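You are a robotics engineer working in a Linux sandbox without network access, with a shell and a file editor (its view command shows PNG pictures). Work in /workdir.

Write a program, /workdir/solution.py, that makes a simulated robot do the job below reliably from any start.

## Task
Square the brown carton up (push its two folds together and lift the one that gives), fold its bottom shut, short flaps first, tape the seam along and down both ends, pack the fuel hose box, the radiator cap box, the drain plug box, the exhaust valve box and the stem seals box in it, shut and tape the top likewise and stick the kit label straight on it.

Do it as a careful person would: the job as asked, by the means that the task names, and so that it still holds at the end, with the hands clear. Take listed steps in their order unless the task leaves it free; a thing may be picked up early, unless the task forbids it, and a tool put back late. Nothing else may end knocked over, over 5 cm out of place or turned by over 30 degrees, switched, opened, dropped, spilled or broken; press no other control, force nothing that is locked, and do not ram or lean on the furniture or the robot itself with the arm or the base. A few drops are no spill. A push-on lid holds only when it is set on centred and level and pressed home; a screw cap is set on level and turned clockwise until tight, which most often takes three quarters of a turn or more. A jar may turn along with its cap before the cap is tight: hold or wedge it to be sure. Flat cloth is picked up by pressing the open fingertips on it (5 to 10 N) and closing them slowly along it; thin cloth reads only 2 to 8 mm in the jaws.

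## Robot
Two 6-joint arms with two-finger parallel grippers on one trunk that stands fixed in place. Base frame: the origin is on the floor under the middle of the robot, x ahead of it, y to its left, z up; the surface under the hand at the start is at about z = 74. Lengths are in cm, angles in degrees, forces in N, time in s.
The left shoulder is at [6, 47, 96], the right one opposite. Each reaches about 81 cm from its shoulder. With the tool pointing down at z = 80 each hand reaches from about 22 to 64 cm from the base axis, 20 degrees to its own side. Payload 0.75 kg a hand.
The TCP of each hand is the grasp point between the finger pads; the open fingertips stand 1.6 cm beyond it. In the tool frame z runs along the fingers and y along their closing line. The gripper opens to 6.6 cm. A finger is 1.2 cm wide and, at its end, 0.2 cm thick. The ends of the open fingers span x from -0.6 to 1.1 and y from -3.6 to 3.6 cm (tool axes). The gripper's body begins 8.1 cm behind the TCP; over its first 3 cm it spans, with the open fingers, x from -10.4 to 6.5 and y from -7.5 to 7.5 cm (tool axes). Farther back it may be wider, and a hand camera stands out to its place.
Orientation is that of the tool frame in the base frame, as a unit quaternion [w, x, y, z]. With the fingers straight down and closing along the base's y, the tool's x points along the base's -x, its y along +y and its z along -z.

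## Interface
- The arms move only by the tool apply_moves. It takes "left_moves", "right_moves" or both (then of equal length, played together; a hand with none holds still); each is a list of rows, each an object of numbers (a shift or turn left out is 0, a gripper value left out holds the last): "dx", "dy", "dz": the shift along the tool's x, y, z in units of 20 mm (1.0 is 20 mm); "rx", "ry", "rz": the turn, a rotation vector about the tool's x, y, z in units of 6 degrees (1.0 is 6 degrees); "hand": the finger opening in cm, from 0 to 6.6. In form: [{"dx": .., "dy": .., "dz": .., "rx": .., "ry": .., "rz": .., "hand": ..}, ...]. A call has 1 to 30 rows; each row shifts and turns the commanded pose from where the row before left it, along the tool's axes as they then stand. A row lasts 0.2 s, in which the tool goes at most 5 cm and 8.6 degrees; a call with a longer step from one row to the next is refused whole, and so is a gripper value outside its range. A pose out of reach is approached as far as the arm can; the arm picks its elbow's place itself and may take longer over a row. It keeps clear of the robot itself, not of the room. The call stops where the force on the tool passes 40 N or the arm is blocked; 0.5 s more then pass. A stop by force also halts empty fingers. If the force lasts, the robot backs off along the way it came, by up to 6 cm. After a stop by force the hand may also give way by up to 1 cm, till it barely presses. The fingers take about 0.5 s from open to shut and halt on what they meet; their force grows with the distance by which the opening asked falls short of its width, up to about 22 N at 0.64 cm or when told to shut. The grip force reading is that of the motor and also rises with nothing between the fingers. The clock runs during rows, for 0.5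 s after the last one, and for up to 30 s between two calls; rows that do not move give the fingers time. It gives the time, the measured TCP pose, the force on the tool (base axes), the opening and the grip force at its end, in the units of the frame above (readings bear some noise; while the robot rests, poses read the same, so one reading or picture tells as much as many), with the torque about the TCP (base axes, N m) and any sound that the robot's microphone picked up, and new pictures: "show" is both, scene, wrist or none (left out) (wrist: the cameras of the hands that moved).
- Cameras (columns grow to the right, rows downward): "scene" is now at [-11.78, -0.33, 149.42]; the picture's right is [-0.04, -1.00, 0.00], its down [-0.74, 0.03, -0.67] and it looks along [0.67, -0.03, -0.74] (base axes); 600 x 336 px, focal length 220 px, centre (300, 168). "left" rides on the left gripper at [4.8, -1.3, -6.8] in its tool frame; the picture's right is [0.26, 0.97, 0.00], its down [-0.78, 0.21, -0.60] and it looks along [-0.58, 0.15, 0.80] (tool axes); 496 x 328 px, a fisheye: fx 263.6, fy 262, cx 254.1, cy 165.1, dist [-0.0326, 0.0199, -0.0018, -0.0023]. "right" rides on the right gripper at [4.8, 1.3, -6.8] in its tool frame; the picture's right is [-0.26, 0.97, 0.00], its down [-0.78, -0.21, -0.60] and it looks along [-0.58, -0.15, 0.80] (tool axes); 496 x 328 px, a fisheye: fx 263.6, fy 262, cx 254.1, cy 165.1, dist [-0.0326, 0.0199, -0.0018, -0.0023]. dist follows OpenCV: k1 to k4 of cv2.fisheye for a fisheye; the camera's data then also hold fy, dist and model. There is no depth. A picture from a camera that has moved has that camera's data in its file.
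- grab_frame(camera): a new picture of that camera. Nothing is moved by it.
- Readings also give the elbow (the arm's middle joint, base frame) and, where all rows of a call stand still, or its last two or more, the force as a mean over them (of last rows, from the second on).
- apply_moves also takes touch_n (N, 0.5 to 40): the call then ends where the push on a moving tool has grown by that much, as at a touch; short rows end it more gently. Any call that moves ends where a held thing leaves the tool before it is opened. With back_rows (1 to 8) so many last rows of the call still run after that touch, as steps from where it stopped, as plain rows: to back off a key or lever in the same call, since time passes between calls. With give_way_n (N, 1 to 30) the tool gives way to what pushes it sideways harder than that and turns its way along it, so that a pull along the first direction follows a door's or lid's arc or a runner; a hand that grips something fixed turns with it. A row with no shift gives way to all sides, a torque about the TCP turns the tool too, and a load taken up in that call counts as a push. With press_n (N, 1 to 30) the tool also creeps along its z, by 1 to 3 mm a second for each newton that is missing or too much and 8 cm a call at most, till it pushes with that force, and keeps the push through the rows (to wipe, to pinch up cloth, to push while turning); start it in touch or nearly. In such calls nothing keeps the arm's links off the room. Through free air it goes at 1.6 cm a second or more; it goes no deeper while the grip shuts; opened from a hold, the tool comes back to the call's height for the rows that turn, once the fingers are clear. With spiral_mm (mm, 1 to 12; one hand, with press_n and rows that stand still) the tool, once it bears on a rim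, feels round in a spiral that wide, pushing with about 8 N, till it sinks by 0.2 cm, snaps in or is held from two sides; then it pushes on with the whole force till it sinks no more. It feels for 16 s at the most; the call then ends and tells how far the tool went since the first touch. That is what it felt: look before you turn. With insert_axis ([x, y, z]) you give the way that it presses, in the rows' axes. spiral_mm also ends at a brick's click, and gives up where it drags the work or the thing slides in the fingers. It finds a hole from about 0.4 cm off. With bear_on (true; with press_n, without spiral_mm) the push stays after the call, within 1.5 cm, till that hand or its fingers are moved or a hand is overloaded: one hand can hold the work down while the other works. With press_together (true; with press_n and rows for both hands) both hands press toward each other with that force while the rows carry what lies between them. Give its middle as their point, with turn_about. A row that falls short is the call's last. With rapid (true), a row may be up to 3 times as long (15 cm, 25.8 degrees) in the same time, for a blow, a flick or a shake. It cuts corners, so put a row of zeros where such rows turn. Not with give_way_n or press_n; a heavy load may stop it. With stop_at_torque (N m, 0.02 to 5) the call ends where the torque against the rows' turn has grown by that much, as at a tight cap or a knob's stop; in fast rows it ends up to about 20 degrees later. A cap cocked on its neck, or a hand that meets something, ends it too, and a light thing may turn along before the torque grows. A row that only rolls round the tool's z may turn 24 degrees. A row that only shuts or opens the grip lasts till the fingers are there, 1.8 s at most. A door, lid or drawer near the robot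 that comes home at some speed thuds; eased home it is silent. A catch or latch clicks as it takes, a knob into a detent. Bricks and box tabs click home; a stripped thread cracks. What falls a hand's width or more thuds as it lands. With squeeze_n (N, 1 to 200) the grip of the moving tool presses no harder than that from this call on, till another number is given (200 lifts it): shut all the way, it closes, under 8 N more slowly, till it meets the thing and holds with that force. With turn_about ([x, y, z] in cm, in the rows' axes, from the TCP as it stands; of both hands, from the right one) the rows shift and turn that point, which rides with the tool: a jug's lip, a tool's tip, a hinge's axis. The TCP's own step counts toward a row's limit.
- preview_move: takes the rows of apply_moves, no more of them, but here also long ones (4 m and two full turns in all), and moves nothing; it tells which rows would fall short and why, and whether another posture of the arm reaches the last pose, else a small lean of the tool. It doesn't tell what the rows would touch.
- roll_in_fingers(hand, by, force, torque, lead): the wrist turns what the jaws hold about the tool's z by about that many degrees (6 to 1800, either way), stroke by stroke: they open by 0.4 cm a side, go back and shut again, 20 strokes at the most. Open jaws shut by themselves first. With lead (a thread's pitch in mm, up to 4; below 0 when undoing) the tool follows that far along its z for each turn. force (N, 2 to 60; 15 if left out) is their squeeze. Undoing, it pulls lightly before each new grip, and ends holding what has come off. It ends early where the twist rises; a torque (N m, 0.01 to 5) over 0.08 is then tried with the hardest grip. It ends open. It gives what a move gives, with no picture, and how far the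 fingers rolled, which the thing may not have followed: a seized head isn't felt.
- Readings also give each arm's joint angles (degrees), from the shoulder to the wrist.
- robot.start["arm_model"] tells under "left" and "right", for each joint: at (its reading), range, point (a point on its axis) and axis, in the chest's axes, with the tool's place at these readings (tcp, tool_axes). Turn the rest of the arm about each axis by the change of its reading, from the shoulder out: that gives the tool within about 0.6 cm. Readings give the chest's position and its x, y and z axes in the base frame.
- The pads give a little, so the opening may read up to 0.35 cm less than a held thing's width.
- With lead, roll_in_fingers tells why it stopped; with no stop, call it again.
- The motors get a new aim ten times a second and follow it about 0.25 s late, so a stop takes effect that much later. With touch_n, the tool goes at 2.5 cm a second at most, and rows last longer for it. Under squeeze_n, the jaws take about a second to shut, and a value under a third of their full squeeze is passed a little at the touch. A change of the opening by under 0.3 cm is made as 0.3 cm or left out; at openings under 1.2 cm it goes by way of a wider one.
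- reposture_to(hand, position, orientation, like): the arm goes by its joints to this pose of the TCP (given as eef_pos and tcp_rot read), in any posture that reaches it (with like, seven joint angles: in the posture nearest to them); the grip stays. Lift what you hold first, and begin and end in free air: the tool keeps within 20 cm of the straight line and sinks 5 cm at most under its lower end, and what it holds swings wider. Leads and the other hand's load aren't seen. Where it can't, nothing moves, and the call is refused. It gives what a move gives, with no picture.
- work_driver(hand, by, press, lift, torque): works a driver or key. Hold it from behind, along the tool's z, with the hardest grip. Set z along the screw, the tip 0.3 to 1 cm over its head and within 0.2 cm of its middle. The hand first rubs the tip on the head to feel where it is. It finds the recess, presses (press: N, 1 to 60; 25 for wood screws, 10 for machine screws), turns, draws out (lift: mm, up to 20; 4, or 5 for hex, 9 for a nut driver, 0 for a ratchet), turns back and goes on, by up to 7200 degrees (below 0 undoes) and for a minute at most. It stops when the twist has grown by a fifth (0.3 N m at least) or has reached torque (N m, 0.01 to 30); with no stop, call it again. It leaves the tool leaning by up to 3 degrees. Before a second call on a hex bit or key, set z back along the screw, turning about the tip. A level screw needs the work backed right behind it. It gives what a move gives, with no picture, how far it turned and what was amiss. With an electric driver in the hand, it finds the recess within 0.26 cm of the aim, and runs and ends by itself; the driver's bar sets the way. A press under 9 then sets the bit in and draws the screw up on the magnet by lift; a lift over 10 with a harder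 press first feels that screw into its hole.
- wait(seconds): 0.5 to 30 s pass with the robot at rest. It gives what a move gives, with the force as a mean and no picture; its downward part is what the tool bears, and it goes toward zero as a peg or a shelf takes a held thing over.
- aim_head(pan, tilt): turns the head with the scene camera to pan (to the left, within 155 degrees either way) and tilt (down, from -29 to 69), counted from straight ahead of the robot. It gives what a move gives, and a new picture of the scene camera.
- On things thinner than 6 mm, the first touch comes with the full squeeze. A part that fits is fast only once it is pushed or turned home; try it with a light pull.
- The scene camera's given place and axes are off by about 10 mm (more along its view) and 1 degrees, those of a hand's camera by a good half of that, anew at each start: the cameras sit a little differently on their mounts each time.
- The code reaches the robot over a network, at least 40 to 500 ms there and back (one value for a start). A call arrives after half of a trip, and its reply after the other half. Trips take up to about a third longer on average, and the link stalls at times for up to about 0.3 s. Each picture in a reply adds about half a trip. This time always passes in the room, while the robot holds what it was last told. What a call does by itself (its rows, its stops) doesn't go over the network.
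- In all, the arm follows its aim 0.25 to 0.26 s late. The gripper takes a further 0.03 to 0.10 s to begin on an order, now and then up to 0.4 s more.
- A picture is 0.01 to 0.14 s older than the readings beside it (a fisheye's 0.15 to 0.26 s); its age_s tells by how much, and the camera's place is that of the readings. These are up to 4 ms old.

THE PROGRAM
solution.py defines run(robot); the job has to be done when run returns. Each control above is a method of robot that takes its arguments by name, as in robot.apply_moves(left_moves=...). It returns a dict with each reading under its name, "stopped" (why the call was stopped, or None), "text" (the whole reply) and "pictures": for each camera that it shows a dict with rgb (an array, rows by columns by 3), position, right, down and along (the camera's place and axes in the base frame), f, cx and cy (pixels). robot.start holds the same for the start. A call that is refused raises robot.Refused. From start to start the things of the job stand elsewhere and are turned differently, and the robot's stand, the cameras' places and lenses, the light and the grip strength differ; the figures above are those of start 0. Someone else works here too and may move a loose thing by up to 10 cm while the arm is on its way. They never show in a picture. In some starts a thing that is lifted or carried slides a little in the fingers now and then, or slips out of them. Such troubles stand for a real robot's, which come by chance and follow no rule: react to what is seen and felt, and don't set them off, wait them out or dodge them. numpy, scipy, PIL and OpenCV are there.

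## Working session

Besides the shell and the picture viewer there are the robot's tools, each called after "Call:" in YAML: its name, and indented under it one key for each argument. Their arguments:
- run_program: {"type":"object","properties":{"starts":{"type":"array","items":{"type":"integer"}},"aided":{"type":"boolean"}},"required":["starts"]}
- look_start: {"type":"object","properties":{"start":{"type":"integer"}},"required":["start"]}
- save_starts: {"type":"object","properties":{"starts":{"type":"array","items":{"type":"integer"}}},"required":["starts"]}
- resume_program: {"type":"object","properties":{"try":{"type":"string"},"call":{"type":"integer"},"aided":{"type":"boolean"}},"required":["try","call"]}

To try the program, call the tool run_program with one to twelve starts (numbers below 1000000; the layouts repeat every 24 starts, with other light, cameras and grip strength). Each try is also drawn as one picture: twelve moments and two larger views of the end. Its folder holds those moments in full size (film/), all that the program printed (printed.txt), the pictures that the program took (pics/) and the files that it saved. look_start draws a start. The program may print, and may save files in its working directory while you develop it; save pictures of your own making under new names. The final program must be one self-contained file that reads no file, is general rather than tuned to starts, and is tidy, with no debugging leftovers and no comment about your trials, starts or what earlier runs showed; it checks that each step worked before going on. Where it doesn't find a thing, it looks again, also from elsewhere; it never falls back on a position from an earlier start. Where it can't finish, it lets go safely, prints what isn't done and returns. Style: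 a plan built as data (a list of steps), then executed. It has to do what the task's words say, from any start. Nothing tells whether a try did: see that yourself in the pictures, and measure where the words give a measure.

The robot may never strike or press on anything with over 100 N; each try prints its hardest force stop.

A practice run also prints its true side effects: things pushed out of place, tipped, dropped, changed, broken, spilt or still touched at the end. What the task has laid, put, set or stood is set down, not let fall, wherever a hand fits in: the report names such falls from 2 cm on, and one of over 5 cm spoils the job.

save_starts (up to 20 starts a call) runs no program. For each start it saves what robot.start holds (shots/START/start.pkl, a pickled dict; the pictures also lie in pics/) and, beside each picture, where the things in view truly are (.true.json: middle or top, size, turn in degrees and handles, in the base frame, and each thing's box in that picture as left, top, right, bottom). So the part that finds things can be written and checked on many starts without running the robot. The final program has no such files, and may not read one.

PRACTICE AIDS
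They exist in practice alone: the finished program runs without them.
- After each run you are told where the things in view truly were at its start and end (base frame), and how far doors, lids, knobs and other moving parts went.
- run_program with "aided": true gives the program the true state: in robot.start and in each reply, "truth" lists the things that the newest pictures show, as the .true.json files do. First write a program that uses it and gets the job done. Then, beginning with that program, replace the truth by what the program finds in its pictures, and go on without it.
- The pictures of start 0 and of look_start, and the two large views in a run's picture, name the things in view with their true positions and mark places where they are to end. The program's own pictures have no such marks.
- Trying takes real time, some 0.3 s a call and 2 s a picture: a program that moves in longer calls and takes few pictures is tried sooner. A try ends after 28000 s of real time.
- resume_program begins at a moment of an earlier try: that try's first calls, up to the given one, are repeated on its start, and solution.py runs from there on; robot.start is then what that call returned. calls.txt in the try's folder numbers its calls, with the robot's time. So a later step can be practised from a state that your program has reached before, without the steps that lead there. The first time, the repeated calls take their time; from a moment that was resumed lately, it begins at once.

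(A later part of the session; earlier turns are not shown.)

View /workdir/v/a.png

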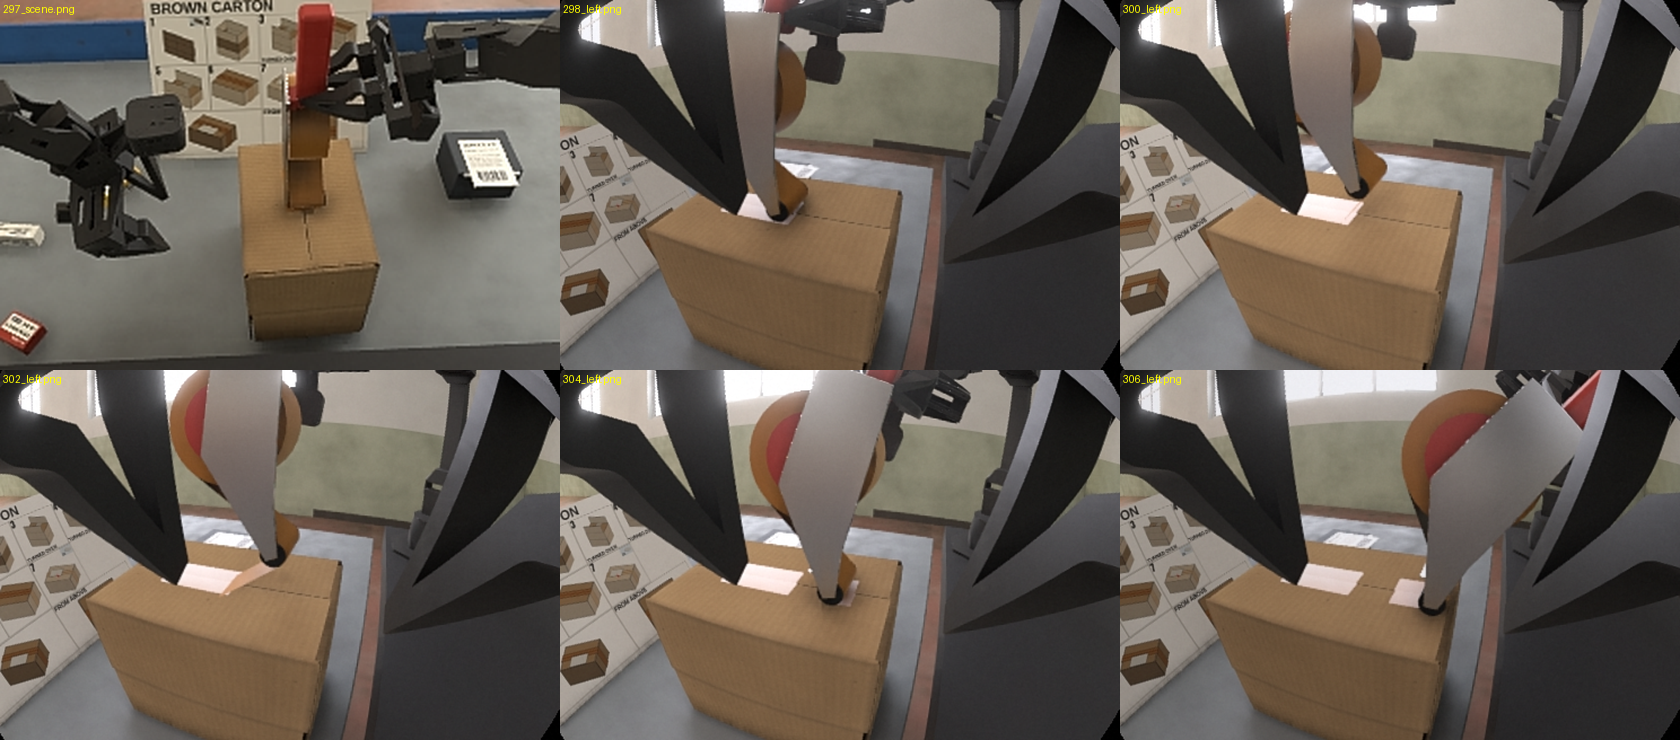

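```bash
cd /workdir && ls -la . src runs | head -100 && cat src/core.py && cat src/carton.py && cat src/dbg.py && cat src/gun.py && cat b.sh show.sh
```

```text
.:
total 64
drwxr-xr-x  8 agent agent  4096 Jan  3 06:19 .
drwxr-xr-x 22 root  root   4096 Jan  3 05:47 ..
-rwxr-xr-x  1 agent agent   157 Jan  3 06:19 b.sh
-rwxr-xr-x  1 agent agent   821 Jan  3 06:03 mont.py
drwxr-xr-x  2 agent agent  4096 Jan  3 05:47 pics
drwxr-xr-x 32 agent agent  4096 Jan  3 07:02 runs
drwxr-xr-x 29 agent agent  4096 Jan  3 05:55 shots
-rwxr-xr-x  1 agent agent   860 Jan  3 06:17 show.sh
-rw-r--r--  1 agent agent 15876 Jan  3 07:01 solution.py
drwxr-xr-x  2 agent agent  4096 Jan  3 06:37 src
drwxr-xr-x  3 agent agent  4096 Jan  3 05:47 start0
-rw-r--r--  1 agent agent  1593 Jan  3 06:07 tools.py
drwxr-xr-x  2 agent agent  4096 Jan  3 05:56 v

runs:
total 128
drwxr-xr-x 32 agent agent 4096 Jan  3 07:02 .
drwxr-xr-x  8 agent agent 4096 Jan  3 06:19 ..
drwxr-xr-x  3 agent agent 4096 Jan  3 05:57 003_start16
drwxr-xr-x  4 agent agent 4096 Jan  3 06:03 004_start5
drwxr-xr-x  4 agent agent 4096 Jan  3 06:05 005_start5
drwxr-xr-x  4 agent agent 4096 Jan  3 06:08 006_start5
drwxr-xr-x  4 agent agent 4096 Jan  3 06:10 007_start5
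drwxr-xr-x  4 agent agent 4096 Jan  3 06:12 008_start5
drwxr-xr-x  4 agent agent 4096 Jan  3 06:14 009_start5
drwxr-xr-x  4 agent agent 4096 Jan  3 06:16 010_start5
drwxr-xr-x  4 agent agent 4096 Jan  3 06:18 011_start5
drwxr-xr-x  4 agent agent 4096 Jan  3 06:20 012_start5
drwxr-xr-x  4 agent agent 4096 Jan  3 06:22 013_start5
drwxr-xr-x  4 agent agent 4096 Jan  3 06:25 014_start5
drwxr-xr-x  4 agent agent 4096 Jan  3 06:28 015_start5
drwxr-xr-x  4 agent agent 4096 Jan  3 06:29 016_start5
drwxr-xr-x  4 agent agent 4096 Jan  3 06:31 017_start5
drwxr-xr-x  4 agent agent 4096 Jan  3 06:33 018_start5
drwxr-xr-x  4 agent agent 4096 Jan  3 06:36 019_start5
drwxr-xr-x  4 agent agent 4096 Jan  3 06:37 020_start5
drwxr-xr-x  4 agent agent 4096 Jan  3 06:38 021_start5
drwxr-xr-x  4 agent agent 4096 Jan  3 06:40 022_start5
drwxr-xr-x  4 agent agent 4096 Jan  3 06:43 023_start5
drwxr-xr-x  4 agent agent 4096 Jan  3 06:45 024_start5
drwxr-xr-x  4 agent agent 4096 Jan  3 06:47 025_start5
drwxr-xr-x  4 agent agent 4096 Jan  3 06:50 026_start5
drwxr-xr-x  4 agent agent 4096 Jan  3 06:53 027_start5
drwxr-xr-x  4 agent agent 4096 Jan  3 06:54 028_start5
drwxr-xr-x  4 agent agent 4096 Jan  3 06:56 029_start5
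drwxr-xr-x  4 agent agent 4096 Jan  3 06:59 030_start5
drwxr-xr-x  4 agent agent 4096 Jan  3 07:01 031_start5
drwxr-xr-x  4 agent agent 4096 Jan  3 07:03 032_start5

src:
total 48
drwxr-xr-x 2 agent agent 4096 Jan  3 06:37 .
drwxr-xr-x 8 agent agent 4096 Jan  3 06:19 ..
-rw-r--r-- 1 agent agent 1456 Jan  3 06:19 carton.py
-rw-r--r-- 1 agent agent 7665 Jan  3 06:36 core.py
-rw-r--r-- 1 agent agent 4564 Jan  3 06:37 dbg.py
-rw-r--r-- 1 agent agent  377 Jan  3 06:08 e1.py
-rw-r--r-- 1 agent agent  567 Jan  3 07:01 e2.py
-rw-r--r-- 1 agent agent 4318 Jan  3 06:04 explore_base.py
-rw-r--r-- 1 agent agent 1624 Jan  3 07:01 gun.py
import numpy as np
import cv2
from scipy.optimize import least_squares
from scipy.spatial.transform import Rotation

X, Y, Z = np.eye(3)
TABLE = 74.0
HANDS = ('left', 'right')


# ---------------------------------------------------------------- geometry

def vec(*v):
    return np.array(v, float)


def unit(v):
    v = np.asarray(v, float)
    return v / np.linalg.norm(v)


def sin(deg):
    return np.sin(np.radians(deg))


def cos(deg):
    return np.cos(np.radians(deg))


def heading(v):
    return np.degrees(np.arctan2(v[1], v[0]))


def wrap(deg, period=360):
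    return (deg + period / 2) % period - period / 2


def rot(axis, deg):
    return Rotation.from_rotvec(unit(axis) * np.radians(deg)).as_matrix()


def turn_vector(R):
    return np.degrees(Rotation.from_matrix(R).as_rotvec())


def turn_matrix(v):
    return Rotation.from_rotvec(np.radians(v)).as_matrix()


def frame(z, x=None, y=None):
    """The rotation with this z axis whose x (or y) axis is nearest to the one given."""
    z = unit(z)
    if x is None:
        x = np.cross(y, z)
    x = unit(np.asarray(x, float) - z * np.dot(x, z))
    return np.column_stack([x, np.cross(z, x), z])


class Pose:
    """A rigid transform: pose @ pose composes, pose @ points maps points."""

    def __init__(self, p=(0, 0, 0), R=np.eye(3)):
        self.p, self.R = np.array(p, float), np.array(R, float)

    def __matmul__(self, other):
        if isinstance(other, Pose):
            return Pose(self.p + self.R @ other.p, self.R @ other.R)
        return np.asarray(other, float) @ self.R.T + self.p

    def __add__(self, shift):
        return Pose(self.p + shift, self.R)

    def inv(self):
        return Pose(-self.R.T @ self.p, self.R.T)

    def back(self, distance):
        return self + -distance * self.R[:, 2]

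    def turned(self, axis, deg, about=None):
        about = self.p if about is None else np.asarray(about, float)
        R = rot(axis, deg)
        return Pose(about + R @ (self.p - about), R @ self.R)

    def toward(self, other, share):
        turn = turn_vector(self.R.T @ other.R)
        return Pose(self.p + share * (other.p - self.p), self.R @ turn_matrix(share * turn))

    def gap(self, other):
        return np.linalg.norm(self.p - other.p), np.linalg.norm(turn_vector(self.R.T @ other.R))


DOWN = frame(-Z, x=-X)
TIP = 1.6


def tip_at(point, R):
    """The TCP pose that has the fingertips at this point."""
    return Pose(point, R).back(TIP)


# ---------------------------------------------------------------- arms

SHOULDER = {'left': vec(6, 47, 96), 'right': vec(6, -47, 96)}
MIRROR = {'left': -1, 'right': 1}
UPPER_ARM, FOREARM, WRIST_TO_TCP, CRANK = 30.585, 30.0, 19.98, 11.227
JOINT_RANGE = np.array([[-175, 175], [-104, 70], [16, 178], [-175, 175], [-105, 126], [-175, 175]], float)


def joints_for(hand, pose, near=None):
    """The six joint angles for a TCP pose (wrist posture nearest to `near`), or None."""
    wrist = pose.back(WRIST_TO_TCP).p - SHOULDER[hand]
    d = np.linalg.norm(wrist)
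    if not 8 < d < UPPER_ARM + FOREARM:
        return None
    swing = heading(wrist)
    lean = heading((wrist[2], np.hypot(*wrist[:2])))
    upper = lean - CRANK - np.degrees(np.arccos((UPPER_ARM**2 + d * d - FOREARM**2) / (2 * UPPER_ARM * d)))
    fore = lean + np.degrees(np.arccos((FOREARM**2 + d * d - UPPER_ARM**2) / (2 * FOREARM * d)))
    M = (rot(Z, swing) @ rot(Y, fore)).T @ pose.R
    roll, bend, spin = heading(M[:, 2]), np.degrees(np.arccos(np.clip(M[2, 2], -1, 1))), heading((-M[2, 0], M[2, 1]))
    m = MIRROR[hand]
    q = vec(m * swing, upper, fore - upper, m * roll, bend, m * spin)
    if near is not None and abs(wrap(q[3] - near[3])) > 90:
        q[3:] = wrap(q[3] + 180), -bend, wrap(q[5] + 180)
    if near is not None:
        q[[3, 5]] = near[[3, 5]] + wrap(q[[3, 5]] - near[[3, 5]])
    return q


def joint_room(q):
    """How many degrees the joints stay off their nearest limit."""
    return -99.0 if q is None else float(min((q - JOINT_RANGE[:, 0]).min(), (JOINT_RANGE[:, 1] - q).min()))


class Trouble(Exception):
    """A step did not work."""


class Rig:
    """The robot, driven by absolute poses."""

    def __init__(self, robot):
        self.robot, self.reply = robot, robot.start
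        self.aim = {hand: self.pose(hand) for hand in HANDS}

    def pose(self, hand):
        w, x, y, z = self.reply[hand + '_tcp_rot']
        return Pose(self.reply[hand + '_eef_pos'], Rotation.from_quat([x, y, z, w]).as_matrix())

    def joints(self, hand):
        return np.delete(self.reply[hand + '_joint angles'], 2)

    def force(self, hand):
        return np.array(self.reply[hand + '_force'])

    def opening(self, hand):
        return self.reply[hand + '_gripper_width']

    def move(self, paths, speed=15.0, spin=35.0, grip=None, rest=0, **options):
        """Leads each hand of `paths` through its poses, in step; tells why it stopped early, if it did."""
        paths = {hand: [self.aim[hand]] + (path if isinstance(path, list) else [path]) for hand, path in paths.items()}
        poses = {hand: [path[0]] for hand, path in paths.items()}
        for leg in range(1, max(map(len, paths.values()))):
            ends = {hand: (path[min(leg, len(path)) - 1], path[min(leg, len(path) - 1)]) for hand, path in paths.items()}
            gaps = np.array([a.gap(b) for a, b in ends.values()])
            count = max(1, int(np.ceil((gaps / (0.2 * vec(speed, spin))).max() - 1e-6)))
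            for hand, (a, b) in ends.items():
                poses[hand] += [a.toward(b, (i + 1) / count) for i in range(count)]
        rows = {}
        for hand, track in poses.items():
            q = self.joints(hand)
            for pose in track[1:]:
                q = joints_for(hand, pose, q)
                if joint_room(q) < 0:
                    raise Trouble(f'the {hand} hand cannot reach {np.round(pose.p)} {q}')
            track += [track[-1]] * rest
            rows[hand] = [self._row(a.inv() @ b, (grip or {}).get(hand)) for a, b in zip(track, track[1:])]
        total = len(next(iter(rows.values())))
        for first in range(0, total, 30):
            chunk = {hand + '_moves': rows[hand][first:first + 30] for hand in rows}
            self.reply = self.robot.apply_moves(**chunk, **options)
            if self.reply['stopped']:
                self.aim.update({hand: self.pose(hand) for hand in rows})
                return self.reply['stopped']
            self.aim.update({hand: poses[hand][min(first + 30, total)] for hand in rows})
        return None

    @staticmethod
    def _row(step, opening):
        row = dict(zip(('dx', 'dy', 'dz', 'rx', 'ry', 'rz'), map(float, [*step.p / 2, *turn_vector(step.R) / 6])))
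        return row if opening is None else {**row, 'hand': float(opening)}

    def grip(self, openings, **options):
        return self.move({hand: self.aim[hand] for hand in openings}, grip=openings, rest=1, **options)

    def reach(self, goals, within=0.25, tries=3, **options):
        """Moves to the goals, then leads the aim on until the soft joints have really got there."""
        stopped = self.move(goals, **options)
        goals = {hand: goal[-1] if isinstance(goal, list) else goal for hand, goal in goals.items()}
        for _ in range(tries):
            miss = {hand: goal.p - self.pose(hand).p for hand, goal in goals.items()}
            if stopped or max(map(np.linalg.norm, miss.values())) < within:
                break
            stopped = self.move({hand: Pose(self.aim[hand].p + miss[hand], goal.R @ self.pose(hand).R.T @ self.aim[hand].R)
                                 for hand, goal in goals.items()})
        return stopped


# ---------------------------------------------------------------- the carton

LENGTH, WIDTH, CARD, FLAP = 24.0, 17.0, 0.35, 8.6
WALLS = ('front', 'right', 'back', 'left')
HINGE_HEIGHT = {'front': 5.08, 'back': 5.08, 'right': 4.7, 'left': 4.7}
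ENDS = {'bottom': -1, 'top': 1}


class Carton:
    """Own axes: x toward the left wall, y from front to back, z from bottom to top; origin in the middle."""

    def __init__(self, pose, square=90.0, flaps=None):
        self.pose, self.square = pose, square
        self.flaps = {(wall, end): 0.0 for wall in WALLS for end in ENDS} | (flaps or {})

    def wall(self, name):
        """Own-axes middle, direction along, outward normal and length of a wall."""
        side = vec(-cos(self.square), sin(self.square), 0)
        middle, along, length = {'front': (-side * WIDTH / 2, X, LENGTH), 'back': (side * WIDTH / 2, -X, LENGTH),
                                 'left': (X * LENGTH / 2, side, WIDTH), 'right': (-X * LENGTH / 2, -side, WIDTH)}[name]
        out = np.cross(along, Z)
        return middle + out * CARD / 2, along, out, length

    def flap(self, name, end):
        """Own-axes middle of the hinge, direction along it, direction to the free edge and length of a flap."""
        middle, along, out, length = self.wall(name)
        angle = self.flaps[name, end]
        return middle + Z * ENDS[end] * HINGE_HEIGHT[name], along, Z * ENDS[end] * cos(angle) - out * sin(angle), length - 0.6

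np.set_printoptions(precision=2, suppress=True, linewidth=200)
KNOWN = ('stopped','text','clock','truth','pictures','chest position','chest axes','head pan, tilt','stops so far')
def rep(g, tag, hands=HANDS):
    for h in ([hands] if isinstance(hands,str) else hands):
        P = g.pose(h); A = g.aim[h]
        print(f'{tag} {h[0]} #{g.robot.n} p', P.p, 'e', P.p - A.p, turn_vector(P.R @ A.R.T).round(1), 'F', g.force(h), 'T', np.array(g.reply[h+'_torque']), 'w', g.opening(h), 'q', g.joints(h).round().astype(int))
    extra = [l for l in g.reply['text'].split('\n') if not l.startswith(KNOWN + ('left_','right_','left joints','right joints'))]
    if extra or g.reply['stopped']: print('   !!', g.reply['stopped'], extra)
def truth(g):
    return {t['name'].replace('brown carton ', ''): t for t in g.reply.get('truth', [])}
def tr(g, *names):
    T = truth(g); s = ''
    for n, t in T.items():
        if 'now' in t: s += ''.join(w[0] for w in n.split()).upper() + f'={t["now"]:.1f} '
    for n in ('brown carton',) + names:
        if n in T: s += f' | {n} ' + str({k: v for k, v in T[n].items() if k in ('centre', 'yaw', 'tilt', 'handles')})
    print('     T:', s)
def snap(g, *cams):
    for c in cams or ('scene',):
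        r = g.robot.grab_frame(camera=c)
        if 'truth' in r: g.reply['truth'] = r['truth']

import pickle, glob, os, copy, traceback
def _key(r): return (r['clock'], tuple(r['left_eef_pos']), tuple(r['right_eef_pos']))
class Spy:
    def __init__(s, robot):
        s._r = robot; s.start = s.last = robot.start; s.Refused = robot.Refused; s.n = 0; s.g = None; s.mem = {}
    def dump(s):
        if s.g is not None:
            with open('state2.pkl', 'ab') as f: pickle.dump((_key(s.last), s.n, {h: (a.p, a.R) for h, a in s.g.aim.items()}, s.mem), f)
    def __getattr__(s, name):
        f = getattr(s._r, name)
        def call(**kw):
            if s.last is not s.start: s.dump()
            r = f(**kw); s.n += 1
            if 'left_eef_pos' in r: s.last = r
            return r
        return call
def run(robot):
    spy = Spy(robot); g = Rig(spy)
    if robot.start['clock'] > 0:
        k = _key(robot.start); best = None
        for fn in sorted(glob.glob('../*/state2.pkl') + glob.glob('../01[0-7]*/state.pkl'))[::-1][:80]:
            with open(fn, 'rb') as f:
                while True:
                    try: e = pickle.load(f)
                    except EOFError: break
                    d = abs(e[0][0] - k[0]) * 0.1 + np.abs(np.array(e[0][1:]) - np.array(k[1:])).sum()
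                    if best is None or d < best[0] + 1e-9: best = (d, e, fn)
            if best and best[0] < 1e-6: break
        print('resumed', best and (best[0], best[1][1], best[2]))
        if best and best[0] < 0.5:
            e = best[1]; g.aim = {h: Pose(*a) for h, a in e[2].items()}; spy.mem = e[3]; spy.n = e[1]
    spy.g = g
    try: main(g, spy.mem)
    except Trouble as e: print('TROUBLE', e)
    finally: spy.dump(); print('END call', spy.n, ' ' * 3000)

def true_carton(g, guess=None):
    T = truth(g) if not isinstance(g, dict) else g
    sq = [T[w + ' wall']['now'] if w != 'back' else 180 - T['back wall']['now'] for w in WALLS if w + ' wall' in T]
    fl = {(w, e): T[f'{w} {e} flap']['now'] for w in WALLS for e in ENDS if f'{w} {e} flap' in T}
    c = Carton(Pose(), sq[0] if sq else 90, fl); A = []; B = []
    if 'brown carton' in T: A.append(c.wall('front')[0]); B.append(T['brown carton']['centre'])
    for w in WALLS:
        if w + ' wall' in T: A.append(c.wall(w)[0]); B.append(T[w + ' wall']['centre'])
    for (w, e) in fl:
        h, al, d, _ = c.flap(w, e); t = T[f'{w} {e} flap']
        A += [h, h + d * FLAP / 2]; B += [t['pivot'], t['centre']]
    if len(A) < 4: return None
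    A = np.array(A); B = np.array(B)
    R = Rotation.align_vectors(B - B.mean(0), A - A.mean(0))[0].as_matrix()
    c.pose = Pose(B.mean(0) - R @ A.mean(0), R); c.res = np.abs(c.pose @ A - B).max(); c.seen = fl; c.sq_seen = bool(sq)
    return c
def cstr(c):
    seen = getattr(c, 'seen', c.flaps)
    f = lambda e: ' '.join(f'{w[0]}{c.flaps[w, e]:.0f}' for w in WALLS if (w, e) in seen)
    return f'p {c.pose.p} u {c.pose.R[:,0]} w {c.pose.R[:,2]} sq {c.square:.1f} bot[{f("bottom")}] top[{f("top")}]'
def tr(g, *names):
    T = truth(g); c = true_carton(g)
    s = cstr(c) + (f' res {c.res:.2f}' if c.res > 0.25 else '') if c else 'no carton'
    for n in names:
        if n in T: s += f' | {n[:8]} ' + ' '.join(str(v) for k, v in T[n].items() if k in ('centre', 'yaw', 'tilt', 'handles'))
    print('     T:', s)

def gun_grip(psi, side=1, a=18.5, depth=0.0):
    return Pose([3.3, a, 0], frame([0,-cos(psi),-sin(psi)], x=side*vec(0,sin(psi),-cos(psi)))).back(-depth)
def gun_at(p, d, lean):
    a=Z*cos(lean)+d*sin(lean); c=np.cross(-d,Z)
    return Pose(p, frame(c,y=a))
def gs(g):
    t=truth(g).get('red tape gun')
    print('     G:', t and (t['centre'],t['yaw'],t['tilt'],t['handles'], 'in tool', g.pose('right').inv()@np.array([t['centre'],t['handles'][0]]).round(1).tolist()), [(n,t) for n,t in truth(g).items() if 'tape' in n and 'gun' not in n])
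def topframe(g):
    snap(g); c=true_carton(g); tr(g)
    return Pose(c.pose.p+5.08*Z,rot(Z,wrap(heading(c.pose.R[:,0]),180)))
def true_gun(g, guess):
    t=truth(g).get('red tape gun')
    if not t: return None
    def f(x):
        P=Pose(guess.p+x[:3],turn_matrix(x[3:])@guess.R)
        m=-P.R[:,1]
        return np.r_[P@[5,14.1,0]-t['centre'],P@[3.3,23.4,0]-t['handles'][0],0.1*wrap(heading(m)-t['yaw'])*np.hypot(*m[:2]),0.1*(np.degrees(np.arccos(P.R[2,2]))-t['tilt']),x[3:]*0.002]
    x=least_squares(f,np.zeros(6)+.01).x
    return Pose(guess.p+x[:3],turn_matrix(x[3:])@guess.R)
def gk(g,K,Kg):
    P=true_gun(g,g.pose('right')@Kg.inv())
    if P is None: print('     G: none'); return None
    Q=K.inv()@P; H=P.inv()@g.pose('right')
    print('     G: roller',Q.p,'lean %.0f'%heading((Q.R[2,1],-Q.R[0,1])),'c',Q.R[:,2],'| tcp',H.p,'z',H.R[:,2])
    return H
def view(hand, target, eye, up=Z):
    m=-1 if hand=='left' else 1
    cam=Pose([4.8,1.3*m,-6.8],frame([-0.58,-0.15*m,0.8],x=[-0.26*m,0.97,0]))
    return Pose(eye,frame(np.array(target,float)-eye,y=up))@cam.inv()
#!/bin/bash
cd /workdir; cat src/core.py src/carton.py src/dbg.py "$@" > solution.py; python3 -c "import ast;ast.parse(open('/workdir/solution.py').read())"
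#!/bin/bash
# show.sh [width] : print the last run and make a montage of its pictures
R=$(ls -d runs/* | tail -1); echo $R; cut -c1-${1:-160} $R/printed.txt | grep -v '^ *$'
python3 - "$R" "${2:-3}" <<'PY'
import sys,glob
from PIL import Image,ImageDraw
fs=sorted(glob.glob(sys.argv[1]+'/pics/*.png')); fs=[f for f in fs if f.split('/')[-1][:3]!=fs[0].split('/')[-1][:3]]; cols=int(sys.argv[2]); ims=[]
for f in fs[-12:]:
    im=Image.open(f).convert('RGB')
    im=im.crop((160,65,440,250)).resize((560,370),Image.LANCZOS) if 'scene' in f else im.rotate(180).resize((560,370),Image.LANCZOS)
    ImageDraw.Draw(im).text((3,3),f.split('/')[-1],fill=(255,255,0)); ims.append(im)
if ims:
    W=Image.new('RGB',(560*min(cols,len(ims)),370*((len(ims)+cols-1)//cols)))
    for i,im in enumerate(ims): W.paste(im,((i%cols)*560,(i//cols)*370))
    W.save('v/a.png')
PY
```

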